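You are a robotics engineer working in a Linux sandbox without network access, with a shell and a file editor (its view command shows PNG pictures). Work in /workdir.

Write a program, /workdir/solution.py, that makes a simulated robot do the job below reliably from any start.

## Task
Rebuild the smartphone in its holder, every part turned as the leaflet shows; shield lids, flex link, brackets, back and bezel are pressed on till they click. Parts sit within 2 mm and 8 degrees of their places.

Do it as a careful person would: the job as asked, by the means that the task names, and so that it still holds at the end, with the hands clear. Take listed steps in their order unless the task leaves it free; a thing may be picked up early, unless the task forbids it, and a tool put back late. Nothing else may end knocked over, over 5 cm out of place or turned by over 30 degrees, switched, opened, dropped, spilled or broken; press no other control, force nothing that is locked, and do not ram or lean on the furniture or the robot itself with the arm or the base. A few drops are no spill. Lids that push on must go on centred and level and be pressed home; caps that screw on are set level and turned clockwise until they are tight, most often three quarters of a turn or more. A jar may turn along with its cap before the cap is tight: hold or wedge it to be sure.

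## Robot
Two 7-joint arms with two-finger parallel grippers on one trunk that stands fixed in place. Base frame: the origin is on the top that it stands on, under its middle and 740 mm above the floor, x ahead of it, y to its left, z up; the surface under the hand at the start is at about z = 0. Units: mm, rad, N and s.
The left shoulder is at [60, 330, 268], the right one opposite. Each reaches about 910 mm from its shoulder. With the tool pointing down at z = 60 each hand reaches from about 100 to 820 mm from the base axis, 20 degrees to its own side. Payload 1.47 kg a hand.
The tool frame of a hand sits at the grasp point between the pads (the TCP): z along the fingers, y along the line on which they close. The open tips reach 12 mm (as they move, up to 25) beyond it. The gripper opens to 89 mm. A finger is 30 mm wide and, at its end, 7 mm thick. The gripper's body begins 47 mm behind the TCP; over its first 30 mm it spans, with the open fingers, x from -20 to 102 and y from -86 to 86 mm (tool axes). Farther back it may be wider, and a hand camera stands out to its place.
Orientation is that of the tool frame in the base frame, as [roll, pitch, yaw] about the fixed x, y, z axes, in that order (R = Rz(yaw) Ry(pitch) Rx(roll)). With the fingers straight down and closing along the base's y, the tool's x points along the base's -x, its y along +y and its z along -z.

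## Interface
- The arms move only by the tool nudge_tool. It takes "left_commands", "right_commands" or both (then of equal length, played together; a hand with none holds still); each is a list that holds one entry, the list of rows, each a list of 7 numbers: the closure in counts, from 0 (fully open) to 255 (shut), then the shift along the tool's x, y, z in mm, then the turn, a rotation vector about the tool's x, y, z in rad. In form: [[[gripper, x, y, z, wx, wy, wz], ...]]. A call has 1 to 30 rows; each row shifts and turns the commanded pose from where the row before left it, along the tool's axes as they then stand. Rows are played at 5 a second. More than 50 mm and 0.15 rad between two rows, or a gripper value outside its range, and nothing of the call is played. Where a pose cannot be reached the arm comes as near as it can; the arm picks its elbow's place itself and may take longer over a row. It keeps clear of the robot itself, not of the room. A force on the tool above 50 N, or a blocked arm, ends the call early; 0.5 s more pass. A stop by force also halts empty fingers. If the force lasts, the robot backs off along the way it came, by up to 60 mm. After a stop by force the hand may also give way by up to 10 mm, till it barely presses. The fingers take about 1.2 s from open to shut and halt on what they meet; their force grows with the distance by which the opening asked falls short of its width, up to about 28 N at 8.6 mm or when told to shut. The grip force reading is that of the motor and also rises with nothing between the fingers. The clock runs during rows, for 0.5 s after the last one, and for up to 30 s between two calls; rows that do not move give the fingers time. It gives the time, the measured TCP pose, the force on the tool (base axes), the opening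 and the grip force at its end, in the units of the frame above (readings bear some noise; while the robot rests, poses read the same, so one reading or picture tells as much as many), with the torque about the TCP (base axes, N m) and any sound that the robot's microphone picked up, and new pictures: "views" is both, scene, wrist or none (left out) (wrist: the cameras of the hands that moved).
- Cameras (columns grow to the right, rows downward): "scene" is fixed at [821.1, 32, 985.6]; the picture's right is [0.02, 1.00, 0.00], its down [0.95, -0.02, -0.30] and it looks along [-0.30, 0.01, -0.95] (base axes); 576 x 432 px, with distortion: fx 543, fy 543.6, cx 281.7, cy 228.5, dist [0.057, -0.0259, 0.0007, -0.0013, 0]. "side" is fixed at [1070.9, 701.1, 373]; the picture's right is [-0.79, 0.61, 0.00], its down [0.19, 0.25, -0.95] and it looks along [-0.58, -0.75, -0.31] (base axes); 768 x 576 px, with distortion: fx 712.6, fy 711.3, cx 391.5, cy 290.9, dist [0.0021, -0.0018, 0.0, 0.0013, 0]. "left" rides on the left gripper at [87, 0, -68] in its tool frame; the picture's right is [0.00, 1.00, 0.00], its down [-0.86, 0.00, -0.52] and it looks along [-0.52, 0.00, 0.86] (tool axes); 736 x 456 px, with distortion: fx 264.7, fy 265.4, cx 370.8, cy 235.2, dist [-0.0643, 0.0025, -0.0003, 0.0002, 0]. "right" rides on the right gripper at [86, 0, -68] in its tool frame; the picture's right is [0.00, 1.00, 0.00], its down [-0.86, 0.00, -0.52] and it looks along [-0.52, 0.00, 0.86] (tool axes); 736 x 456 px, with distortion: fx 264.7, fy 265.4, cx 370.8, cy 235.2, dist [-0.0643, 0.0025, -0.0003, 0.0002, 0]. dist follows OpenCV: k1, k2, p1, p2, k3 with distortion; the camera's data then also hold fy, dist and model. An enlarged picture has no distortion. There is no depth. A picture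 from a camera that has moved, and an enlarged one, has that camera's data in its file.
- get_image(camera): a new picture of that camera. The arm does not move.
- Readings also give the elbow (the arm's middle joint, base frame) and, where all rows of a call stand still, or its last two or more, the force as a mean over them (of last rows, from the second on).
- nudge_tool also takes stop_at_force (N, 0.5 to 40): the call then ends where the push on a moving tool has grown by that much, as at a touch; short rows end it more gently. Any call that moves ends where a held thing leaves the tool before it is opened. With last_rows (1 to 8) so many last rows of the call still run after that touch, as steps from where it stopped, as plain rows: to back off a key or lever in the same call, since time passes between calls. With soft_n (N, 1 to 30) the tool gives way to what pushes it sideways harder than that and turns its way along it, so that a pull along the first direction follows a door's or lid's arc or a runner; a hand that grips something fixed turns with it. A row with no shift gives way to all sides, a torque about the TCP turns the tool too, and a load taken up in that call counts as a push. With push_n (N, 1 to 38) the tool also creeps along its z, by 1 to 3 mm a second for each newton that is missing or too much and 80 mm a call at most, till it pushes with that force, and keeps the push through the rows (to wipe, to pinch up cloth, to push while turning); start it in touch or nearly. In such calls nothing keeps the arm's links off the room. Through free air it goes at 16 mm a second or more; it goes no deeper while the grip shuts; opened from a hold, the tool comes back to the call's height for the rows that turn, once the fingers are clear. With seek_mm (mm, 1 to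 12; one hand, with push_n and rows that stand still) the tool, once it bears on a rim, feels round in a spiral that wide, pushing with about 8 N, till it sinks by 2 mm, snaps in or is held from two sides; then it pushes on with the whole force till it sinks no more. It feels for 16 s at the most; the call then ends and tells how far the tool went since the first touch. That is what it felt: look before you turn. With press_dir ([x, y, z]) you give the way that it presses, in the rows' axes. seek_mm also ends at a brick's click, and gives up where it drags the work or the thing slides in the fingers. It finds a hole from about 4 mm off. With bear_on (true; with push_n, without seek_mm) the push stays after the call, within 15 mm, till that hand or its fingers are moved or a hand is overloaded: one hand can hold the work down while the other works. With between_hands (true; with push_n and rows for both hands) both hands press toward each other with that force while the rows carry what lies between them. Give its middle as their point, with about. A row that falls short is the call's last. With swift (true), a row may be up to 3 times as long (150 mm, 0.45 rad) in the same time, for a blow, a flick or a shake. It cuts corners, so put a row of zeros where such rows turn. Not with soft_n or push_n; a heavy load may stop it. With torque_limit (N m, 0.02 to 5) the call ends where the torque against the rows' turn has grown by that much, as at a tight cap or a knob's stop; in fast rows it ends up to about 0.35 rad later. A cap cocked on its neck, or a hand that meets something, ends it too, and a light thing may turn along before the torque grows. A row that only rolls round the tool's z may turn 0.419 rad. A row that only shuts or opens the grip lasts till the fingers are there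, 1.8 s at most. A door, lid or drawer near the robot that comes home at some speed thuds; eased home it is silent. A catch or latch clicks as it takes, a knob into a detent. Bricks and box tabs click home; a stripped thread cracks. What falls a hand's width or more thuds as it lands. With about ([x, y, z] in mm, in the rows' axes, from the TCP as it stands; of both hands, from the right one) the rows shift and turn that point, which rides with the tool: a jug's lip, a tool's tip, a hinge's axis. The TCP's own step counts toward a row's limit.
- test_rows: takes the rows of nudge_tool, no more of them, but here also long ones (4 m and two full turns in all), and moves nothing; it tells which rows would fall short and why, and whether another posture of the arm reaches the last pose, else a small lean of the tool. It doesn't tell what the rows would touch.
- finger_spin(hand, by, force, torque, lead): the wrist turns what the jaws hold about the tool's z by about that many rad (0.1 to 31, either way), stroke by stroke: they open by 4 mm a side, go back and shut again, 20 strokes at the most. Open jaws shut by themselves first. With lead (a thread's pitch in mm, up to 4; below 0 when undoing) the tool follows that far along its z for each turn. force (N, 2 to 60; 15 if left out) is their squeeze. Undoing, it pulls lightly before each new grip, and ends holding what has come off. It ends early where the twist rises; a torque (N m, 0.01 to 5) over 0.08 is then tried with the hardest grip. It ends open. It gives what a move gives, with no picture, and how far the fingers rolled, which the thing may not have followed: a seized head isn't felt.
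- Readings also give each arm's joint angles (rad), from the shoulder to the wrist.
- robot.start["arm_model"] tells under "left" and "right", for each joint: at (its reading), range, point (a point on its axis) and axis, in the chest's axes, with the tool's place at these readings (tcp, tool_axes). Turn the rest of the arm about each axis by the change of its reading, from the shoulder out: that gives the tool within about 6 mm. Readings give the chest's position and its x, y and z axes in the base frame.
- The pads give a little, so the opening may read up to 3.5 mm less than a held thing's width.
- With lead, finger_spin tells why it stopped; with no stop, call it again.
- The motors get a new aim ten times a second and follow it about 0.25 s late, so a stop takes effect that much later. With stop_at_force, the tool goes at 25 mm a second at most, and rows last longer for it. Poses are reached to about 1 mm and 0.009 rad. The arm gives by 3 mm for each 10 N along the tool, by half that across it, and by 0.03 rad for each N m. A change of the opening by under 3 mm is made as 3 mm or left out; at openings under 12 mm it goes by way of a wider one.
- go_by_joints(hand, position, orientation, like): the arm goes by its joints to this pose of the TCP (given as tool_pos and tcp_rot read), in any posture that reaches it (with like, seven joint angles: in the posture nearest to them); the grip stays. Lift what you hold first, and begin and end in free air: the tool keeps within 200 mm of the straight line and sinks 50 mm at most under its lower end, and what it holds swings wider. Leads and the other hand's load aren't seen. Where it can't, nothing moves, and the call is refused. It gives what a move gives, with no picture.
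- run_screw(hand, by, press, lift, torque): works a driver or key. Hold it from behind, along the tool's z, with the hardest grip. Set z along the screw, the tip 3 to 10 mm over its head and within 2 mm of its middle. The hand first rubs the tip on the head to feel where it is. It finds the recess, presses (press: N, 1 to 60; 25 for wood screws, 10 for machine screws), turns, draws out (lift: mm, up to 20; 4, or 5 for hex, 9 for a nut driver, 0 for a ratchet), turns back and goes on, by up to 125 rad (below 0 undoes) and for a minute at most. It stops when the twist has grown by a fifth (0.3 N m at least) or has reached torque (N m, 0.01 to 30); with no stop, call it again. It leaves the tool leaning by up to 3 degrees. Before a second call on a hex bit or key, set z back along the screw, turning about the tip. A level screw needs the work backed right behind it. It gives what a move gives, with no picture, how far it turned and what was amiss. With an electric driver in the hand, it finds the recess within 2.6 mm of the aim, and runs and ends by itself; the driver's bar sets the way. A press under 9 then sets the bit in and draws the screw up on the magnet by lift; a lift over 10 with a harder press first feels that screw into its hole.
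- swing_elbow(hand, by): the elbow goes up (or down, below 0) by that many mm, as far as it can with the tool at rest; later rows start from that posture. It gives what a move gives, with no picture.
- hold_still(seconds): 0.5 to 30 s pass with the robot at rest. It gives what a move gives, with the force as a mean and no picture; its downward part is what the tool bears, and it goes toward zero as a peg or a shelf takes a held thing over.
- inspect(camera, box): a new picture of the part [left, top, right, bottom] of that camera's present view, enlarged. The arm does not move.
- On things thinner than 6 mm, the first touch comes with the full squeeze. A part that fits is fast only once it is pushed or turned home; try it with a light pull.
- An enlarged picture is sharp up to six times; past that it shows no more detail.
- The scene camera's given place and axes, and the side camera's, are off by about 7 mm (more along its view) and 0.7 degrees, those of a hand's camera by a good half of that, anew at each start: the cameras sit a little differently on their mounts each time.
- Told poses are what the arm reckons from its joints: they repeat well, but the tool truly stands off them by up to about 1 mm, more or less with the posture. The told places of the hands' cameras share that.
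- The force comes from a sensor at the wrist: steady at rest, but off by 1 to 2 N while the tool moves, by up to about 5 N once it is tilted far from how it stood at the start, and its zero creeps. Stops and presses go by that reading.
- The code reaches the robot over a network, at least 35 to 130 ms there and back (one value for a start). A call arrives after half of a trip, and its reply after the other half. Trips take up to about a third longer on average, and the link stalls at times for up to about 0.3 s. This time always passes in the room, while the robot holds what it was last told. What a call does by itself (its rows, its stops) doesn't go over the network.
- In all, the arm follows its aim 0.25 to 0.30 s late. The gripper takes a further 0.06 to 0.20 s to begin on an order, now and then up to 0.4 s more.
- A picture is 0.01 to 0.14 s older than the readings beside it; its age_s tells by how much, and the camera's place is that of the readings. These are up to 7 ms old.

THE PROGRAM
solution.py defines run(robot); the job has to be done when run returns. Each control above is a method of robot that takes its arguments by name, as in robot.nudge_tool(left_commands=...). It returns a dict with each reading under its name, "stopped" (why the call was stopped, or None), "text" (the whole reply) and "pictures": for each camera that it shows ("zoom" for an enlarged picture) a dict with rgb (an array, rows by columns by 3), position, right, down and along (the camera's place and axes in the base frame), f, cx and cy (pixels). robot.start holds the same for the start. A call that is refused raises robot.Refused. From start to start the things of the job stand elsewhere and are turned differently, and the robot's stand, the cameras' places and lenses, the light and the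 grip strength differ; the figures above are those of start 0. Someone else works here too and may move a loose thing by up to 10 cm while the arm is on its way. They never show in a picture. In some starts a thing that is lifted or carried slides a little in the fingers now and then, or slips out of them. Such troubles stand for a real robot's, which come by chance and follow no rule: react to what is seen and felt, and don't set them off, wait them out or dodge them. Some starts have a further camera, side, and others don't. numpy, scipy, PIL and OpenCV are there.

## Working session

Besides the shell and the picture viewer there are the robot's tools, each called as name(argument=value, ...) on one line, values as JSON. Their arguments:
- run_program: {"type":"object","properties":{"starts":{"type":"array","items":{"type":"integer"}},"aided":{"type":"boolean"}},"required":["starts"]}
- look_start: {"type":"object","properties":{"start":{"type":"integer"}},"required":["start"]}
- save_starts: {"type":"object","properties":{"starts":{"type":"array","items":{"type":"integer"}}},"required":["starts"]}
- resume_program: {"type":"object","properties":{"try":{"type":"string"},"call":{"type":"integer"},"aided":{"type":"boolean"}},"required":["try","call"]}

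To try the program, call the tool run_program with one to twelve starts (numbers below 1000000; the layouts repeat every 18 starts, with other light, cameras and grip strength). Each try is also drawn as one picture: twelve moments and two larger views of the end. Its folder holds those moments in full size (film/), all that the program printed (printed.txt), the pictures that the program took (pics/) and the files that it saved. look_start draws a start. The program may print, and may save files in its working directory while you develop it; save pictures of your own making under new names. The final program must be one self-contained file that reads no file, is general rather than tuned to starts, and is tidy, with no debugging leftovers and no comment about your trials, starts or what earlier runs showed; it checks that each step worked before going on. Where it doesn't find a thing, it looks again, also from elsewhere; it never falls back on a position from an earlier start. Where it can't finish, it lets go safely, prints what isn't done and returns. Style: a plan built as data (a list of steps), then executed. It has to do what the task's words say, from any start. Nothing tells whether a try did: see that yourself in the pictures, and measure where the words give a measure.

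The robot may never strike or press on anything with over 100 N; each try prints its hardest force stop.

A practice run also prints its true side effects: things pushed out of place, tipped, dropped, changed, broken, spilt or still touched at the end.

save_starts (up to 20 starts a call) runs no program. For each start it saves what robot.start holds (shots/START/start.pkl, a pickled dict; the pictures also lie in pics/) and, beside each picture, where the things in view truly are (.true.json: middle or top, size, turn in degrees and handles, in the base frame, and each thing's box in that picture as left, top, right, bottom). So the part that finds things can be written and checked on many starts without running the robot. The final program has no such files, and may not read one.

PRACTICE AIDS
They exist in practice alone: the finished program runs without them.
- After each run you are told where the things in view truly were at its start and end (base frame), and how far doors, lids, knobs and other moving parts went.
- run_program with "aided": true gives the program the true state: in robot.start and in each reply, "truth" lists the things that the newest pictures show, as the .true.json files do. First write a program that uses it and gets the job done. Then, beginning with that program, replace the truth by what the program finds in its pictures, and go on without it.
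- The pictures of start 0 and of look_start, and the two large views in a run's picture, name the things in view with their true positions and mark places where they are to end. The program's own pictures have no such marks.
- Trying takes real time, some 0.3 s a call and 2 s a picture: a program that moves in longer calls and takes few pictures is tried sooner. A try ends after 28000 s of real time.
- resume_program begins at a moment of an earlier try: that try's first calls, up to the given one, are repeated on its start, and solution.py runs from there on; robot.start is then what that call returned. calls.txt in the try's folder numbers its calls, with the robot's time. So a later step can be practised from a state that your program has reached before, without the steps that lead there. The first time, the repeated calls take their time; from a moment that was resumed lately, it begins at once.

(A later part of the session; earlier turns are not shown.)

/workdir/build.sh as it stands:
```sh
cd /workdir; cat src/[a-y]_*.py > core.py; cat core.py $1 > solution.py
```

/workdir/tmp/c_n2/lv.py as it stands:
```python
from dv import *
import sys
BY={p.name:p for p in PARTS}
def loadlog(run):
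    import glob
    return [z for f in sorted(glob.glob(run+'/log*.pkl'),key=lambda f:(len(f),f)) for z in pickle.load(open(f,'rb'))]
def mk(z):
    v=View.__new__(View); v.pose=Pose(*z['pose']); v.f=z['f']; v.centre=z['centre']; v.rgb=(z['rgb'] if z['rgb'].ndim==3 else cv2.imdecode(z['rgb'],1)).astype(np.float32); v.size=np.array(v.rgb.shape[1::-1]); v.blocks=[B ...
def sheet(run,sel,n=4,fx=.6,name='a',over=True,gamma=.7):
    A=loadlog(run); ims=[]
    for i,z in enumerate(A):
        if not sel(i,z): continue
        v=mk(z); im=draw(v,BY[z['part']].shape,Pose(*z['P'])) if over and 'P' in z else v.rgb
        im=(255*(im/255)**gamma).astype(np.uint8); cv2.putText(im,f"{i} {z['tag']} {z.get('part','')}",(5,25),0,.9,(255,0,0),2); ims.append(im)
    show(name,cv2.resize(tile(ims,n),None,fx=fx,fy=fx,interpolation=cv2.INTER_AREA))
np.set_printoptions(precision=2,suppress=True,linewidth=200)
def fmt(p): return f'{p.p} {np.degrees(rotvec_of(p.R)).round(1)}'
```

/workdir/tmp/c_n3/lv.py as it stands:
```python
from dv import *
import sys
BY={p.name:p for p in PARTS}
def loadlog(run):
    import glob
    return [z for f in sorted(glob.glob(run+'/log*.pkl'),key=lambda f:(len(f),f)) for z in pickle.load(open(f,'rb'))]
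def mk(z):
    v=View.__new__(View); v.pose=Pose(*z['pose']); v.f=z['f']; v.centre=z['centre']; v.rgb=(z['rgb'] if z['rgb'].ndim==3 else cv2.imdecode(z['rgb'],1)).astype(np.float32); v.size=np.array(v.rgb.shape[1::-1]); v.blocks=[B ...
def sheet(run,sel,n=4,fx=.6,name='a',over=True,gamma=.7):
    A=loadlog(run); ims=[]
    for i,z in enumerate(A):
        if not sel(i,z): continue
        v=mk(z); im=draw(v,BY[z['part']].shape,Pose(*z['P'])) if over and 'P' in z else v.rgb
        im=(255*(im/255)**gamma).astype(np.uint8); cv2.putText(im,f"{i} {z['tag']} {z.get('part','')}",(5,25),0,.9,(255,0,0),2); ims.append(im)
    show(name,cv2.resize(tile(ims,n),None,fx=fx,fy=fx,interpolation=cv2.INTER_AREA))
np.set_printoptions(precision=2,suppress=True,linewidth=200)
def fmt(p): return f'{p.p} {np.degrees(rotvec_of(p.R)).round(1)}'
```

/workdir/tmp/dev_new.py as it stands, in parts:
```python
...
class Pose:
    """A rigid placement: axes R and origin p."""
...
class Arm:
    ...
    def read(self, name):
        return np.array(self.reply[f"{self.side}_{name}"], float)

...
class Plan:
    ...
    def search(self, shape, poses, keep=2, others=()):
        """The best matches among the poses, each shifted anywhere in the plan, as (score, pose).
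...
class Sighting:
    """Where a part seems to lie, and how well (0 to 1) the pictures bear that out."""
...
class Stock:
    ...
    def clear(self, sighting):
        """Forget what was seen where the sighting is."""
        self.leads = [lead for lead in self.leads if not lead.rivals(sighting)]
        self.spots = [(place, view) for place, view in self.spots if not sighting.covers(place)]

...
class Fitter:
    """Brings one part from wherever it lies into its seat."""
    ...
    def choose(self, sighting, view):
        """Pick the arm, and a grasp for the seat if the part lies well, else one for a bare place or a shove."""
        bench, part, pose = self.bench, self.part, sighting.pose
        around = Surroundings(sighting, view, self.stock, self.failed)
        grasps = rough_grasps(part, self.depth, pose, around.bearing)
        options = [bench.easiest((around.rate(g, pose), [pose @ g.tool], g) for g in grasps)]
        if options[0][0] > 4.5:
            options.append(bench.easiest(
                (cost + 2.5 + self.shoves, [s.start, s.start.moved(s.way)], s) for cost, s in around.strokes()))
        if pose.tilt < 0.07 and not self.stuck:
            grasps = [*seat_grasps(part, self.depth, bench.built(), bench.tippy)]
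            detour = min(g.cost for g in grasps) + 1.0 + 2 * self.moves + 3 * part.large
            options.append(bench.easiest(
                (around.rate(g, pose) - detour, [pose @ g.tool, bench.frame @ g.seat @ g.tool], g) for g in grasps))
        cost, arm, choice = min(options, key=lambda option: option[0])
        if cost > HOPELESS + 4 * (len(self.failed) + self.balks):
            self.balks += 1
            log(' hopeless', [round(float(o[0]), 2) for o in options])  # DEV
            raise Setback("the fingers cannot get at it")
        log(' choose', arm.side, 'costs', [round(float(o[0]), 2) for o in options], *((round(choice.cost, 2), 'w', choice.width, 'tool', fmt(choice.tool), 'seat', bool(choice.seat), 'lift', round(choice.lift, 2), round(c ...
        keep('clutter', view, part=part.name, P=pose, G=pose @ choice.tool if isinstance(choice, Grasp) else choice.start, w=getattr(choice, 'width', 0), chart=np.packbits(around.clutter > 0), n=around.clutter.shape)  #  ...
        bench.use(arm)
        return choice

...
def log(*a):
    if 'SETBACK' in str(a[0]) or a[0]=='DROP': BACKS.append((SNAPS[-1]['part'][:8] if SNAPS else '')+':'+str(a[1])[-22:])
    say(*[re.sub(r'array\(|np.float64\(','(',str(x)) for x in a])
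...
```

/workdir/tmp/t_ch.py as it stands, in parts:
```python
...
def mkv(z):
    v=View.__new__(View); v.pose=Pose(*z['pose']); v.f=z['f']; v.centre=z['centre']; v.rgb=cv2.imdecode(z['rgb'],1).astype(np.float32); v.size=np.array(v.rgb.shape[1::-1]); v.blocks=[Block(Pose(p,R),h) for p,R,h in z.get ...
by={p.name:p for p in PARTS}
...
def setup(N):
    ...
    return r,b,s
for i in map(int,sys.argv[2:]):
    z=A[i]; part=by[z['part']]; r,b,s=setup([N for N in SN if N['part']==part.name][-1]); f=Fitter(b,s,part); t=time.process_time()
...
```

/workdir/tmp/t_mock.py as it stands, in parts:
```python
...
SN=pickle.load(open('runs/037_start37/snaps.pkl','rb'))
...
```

```bash
cd /workdir && cp tmp/dev_new.py solution.py && cat > tmp/t_all.py <<'E'
import sys; runs=sys.argv[1:]
src=open('tmp/t_ch.py').read().split("for i in map")[0]
import re
for run in runs:
    sys.argv=['',run]; exec(src); L=open(f'runs/{run}/log.txt').read()
    old=re.findall(r' choose (\w+) costs (\[.*?\])',L); got=[]; S.say=lambda *a,**k:got.append(' '.join(map(str,a))); out=[]
    for (side,costs),i in zip(old,[i for i,z in enumerate(A) if z['tag']=='clutter']):
        z=A[i]; part=by[z['part']]; r,b,s=setup([N for N in SN if N['part']==part.name][0]); f=Fitter(b,s,part); got.clear()
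        b.arm=b.arms[side=='right']
        try: f.choose(Sighting(part,Pose(*z['P']),.8),mkv(z))
        except Setback as e: pass
        new=[g for g in got if 'choose' in g or 'hopeless' in g][0]; nc=eval(re.search(r'\[.*?\]',new)[0].replace('inf','99')); oc=eval(costs.replace('inf','99'))
        if min(nc)>min(oc)+1.5 or 'hopeless' in new: out.append(f'  {i} {part.name} {np.array(z["P"][0]).round()} old {side} {costs} new{new[:70]}')
    print(run,len(old),*out,sep='\n')
E
for r in 049_start73 049_start74 049_start75 049_start76 049_start77 041_start57; do (PYTHONPATH=$PYTHONPATH:. python tmp/t_all.py $r > tmp/o_$r.txt 2>&1 &) ; done; sleep 100; cp old/tidy_0730.py solution.py; cat tmp/o_0*.txt | cut -c1-200
```

```text
041_start57
26
  143 antenna [ 568. -326.    4.] old right [0.0, -3.0] new choose right costs [0.0, -1.0] 0.86 w 8 tool [ 0.    4.5  26.24] [127
  166 fingerprint sensor [484. -70.   4.] old right [0.0, -3.0] new choose right costs [0.0, -1.0] 0.97 w 11 tool [-7.5   0.   26.75] [  
  174 fingerprint sensor [484. -53.   4.] old right [0.0, -3.0] new choose right costs [0.0, -1.0] 0.97 w 11 tool [-7.5   0.   26.75] [  
049_start73
22
  43 earpiece [ 428. -302.    4.] old right [0.0, -3.0] new choose right costs [0.0, -1.0] 2.8 w 12 tool [ 0.    0.   26.38] [ 12
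  132 antenna [ 568. -337.    4.] old right [0.0, -3.0] new choose right costs [0.0, -1.0] 0.86 w 8 tool [-0.   -4.5  26.24] [127
049_start74
22
  133 antenna [ 605. -242.    4.] old right [0.0, -3.0] new choose right costs [0.0, -1.0] 0.86 w 8 tool [-0.   -4.5  26.24] [ 12
049_start75
22
  137 antenna [ 568. -326.    4.] old right [0.0, -3.0] new choose right costs [0.0, -1.0] 0.86 w 8 tool [ 0.    4.5  26.24] [127
049_start76
25
  137 antenna [ 606. -237.    6.] old right [0.0, -3.0] new choose right costs [0.0, -1.0] 0.86 w 8 tool [ 0.    4.5  26.24] [ 12
  227 large shield lid [616. 187.   5.] old left [0.01, -7.0] new choose left costs [0.01, -1.0] 2.31 w 20 tool [-0.   -6.   24.85] [ 1
049_start77
21
  62 wide camera [615. 211.   4.] old left [0.0, -3.0] new choose left costs [0.0, -1.0] 2.93 w 12 tool [ -0.   -10.5   26.58] [
  130 antenna [ 509. -230.    4.] old right [0.0, -3.0] new choose right costs [0.0, -1.0] 0.86 w 8 tool [-0.   -4.5  26.24] [ 12
```

```bash
cd /workdir && ls && cmp solution.py old/tidy_0730.py && echo same && wc -l src/*.py solution.py && cat b.sh final.sh && ps aux | grep -v grep | grep python | head
```

```text
b.sh
build.sh
chk.py
core.py
dev.py
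dv.py
e1.py
ed.py
ep.sh
final.sh
fit_cal.py
fit_frame.py
l.sh
lg.sh
lib0.py
lv.py
m_cal.py
m_leaf.py
m_parts.py
m_parts2.py
m_parts3.py
mkres.py
old
pics
rg.sh
runs
shots
solution.py
src
start0
sv.py
t1.py
t2.py
t_seat.py
tmp
x_all.py
x_base.py
x_cal.py
x_cap.py
x_cfg.py
x_drag.py
x_drop.py
x_flip.py
x_grip.py
x_ins.py
x_lean.py
x_lib.py
x_none.py
x_probe.py
x_rel.py
x_resume.py
x_sur.py
same
   170 src/a_geom.py
   289 src/b_model.py
   179 src/c_parts.py
    64 src/d_0kin.py
   290 src/d_arm.py
   244 src/e_sight.py
   243 src/f_grasp.py
   223 src/g_bench.py
   243 src/h_stock.py
   490 src/i_job.py
    70 src/j_plan.py
  2449 solution.py
  4954 total
cd /workdir; cat x_base.py $* > tmp/x.py; sh build.sh tmp/x.py; python -c "import solution"
# final.sh: the tidy build, without the lines marked DEV
cd /workdir; cat src/[a-y]_*.py | grep -v '# DEV$' > solution.py; python -c "import solution"; cp solution.py old/final_$(date +%H%M).py
```

```bash
cd /workdir; diff -r src old/src_0730
```

```text
diff -r src/d_arm.py old/src_0730/d_arm.py
10c10
< SAFE_HEIGHT, SAFE_ROOM, VIEWING_ROOM = 52.0, 18.0, 27.0
---
> SAFE_HEIGHT, SAFE_ROOM = 52.0, 18.0
111,113c111,114
<     def crowding(self, joints, room=SAFE_ROOM):
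<         """A cost for coming nearer to the leaflet than room."""
<         lack = max(0, room - self.chain.room(joints, self.leaflet)) / 10 if self.leaflet else 0.0
---
>     def crowding(self, joints, tool=None):
>         """A cost for coming near the leaflet; a tipped tool needs more room, as the elbow may then wander."""
>         need = SAFE_ROOM * (2 if tool and tool.R[2, 2] > -0.6 else 1)
>         lack = max(0, need - self.chain.room(joints, self.leaflet)) / 10 if self.leaflet else 0.0
116,120c117,118
<     def postures(self, tool, room=SAFE_ROOM):
<         """The joint angles that reach a tool pose on the arm's own side of the table, after their cost and crowding.
< 
<         A tipped tool needs more room, as the elbow may then wander.
<         """
---
>     def postures(self, tool):
>         """The joint angles that reach a tool pose on the arm's own side of the table, each after its cost."""
126,128c124,125
<                 crowding = self.crowding(joints, 2 * SAFE_ROOM if tool.R[2, 2] > -0.6 else room)
<                 effort = 0.3 * abs(swivel) + max(0, abs(joints[6]) - 2.1) ** 2 + max(0, stretch + 60) / 100
<                 yield crowding + effort, crowding, joints
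---
>                 yield (self.crowding(joints, tool) + 0.3 * abs(swivel) + max(0, abs(joints[6]) - 2.1) ** 2
>                        + max(0, stretch + 60) / 100), joints
130c127
<     def strain(self, tool, room=SAFE_ROOM):
---
>     def strain(self, tool):
133c130
<         for cost, crowding, _ in self.postures(tool, room):
---
>         for cost, joints in self.postures(tool):
135c132
<             if not crowding:
---
>             if not self.crowding(joints, tool):
158c155
<         for cost, _, joints in sorted(self.postures(low), key=lambda item: item[0]):
---
>         for cost, joints in sorted(self.postures(low), key=lambda item: item[0]):
266c263
<         for slack, (rank, yaw) in itertools.product((15, 55, 95, 135), enumerate(yaws)):
---
>         for slack, (rank, yaw) in itertools.product((15, 55, 95), enumerate(yaws)):
273c270
<                 cost += self.strain(tool, VIEWING_ROOM) + 2 * hidden + 8 * max(0, np.arctan2(abs(down), ahead) - 0.62)
---
>                 cost += self.strain(tool) + 2 * hidden + 8 * max(0, np.arctan2(abs(down), ahead) - 0.62)
```

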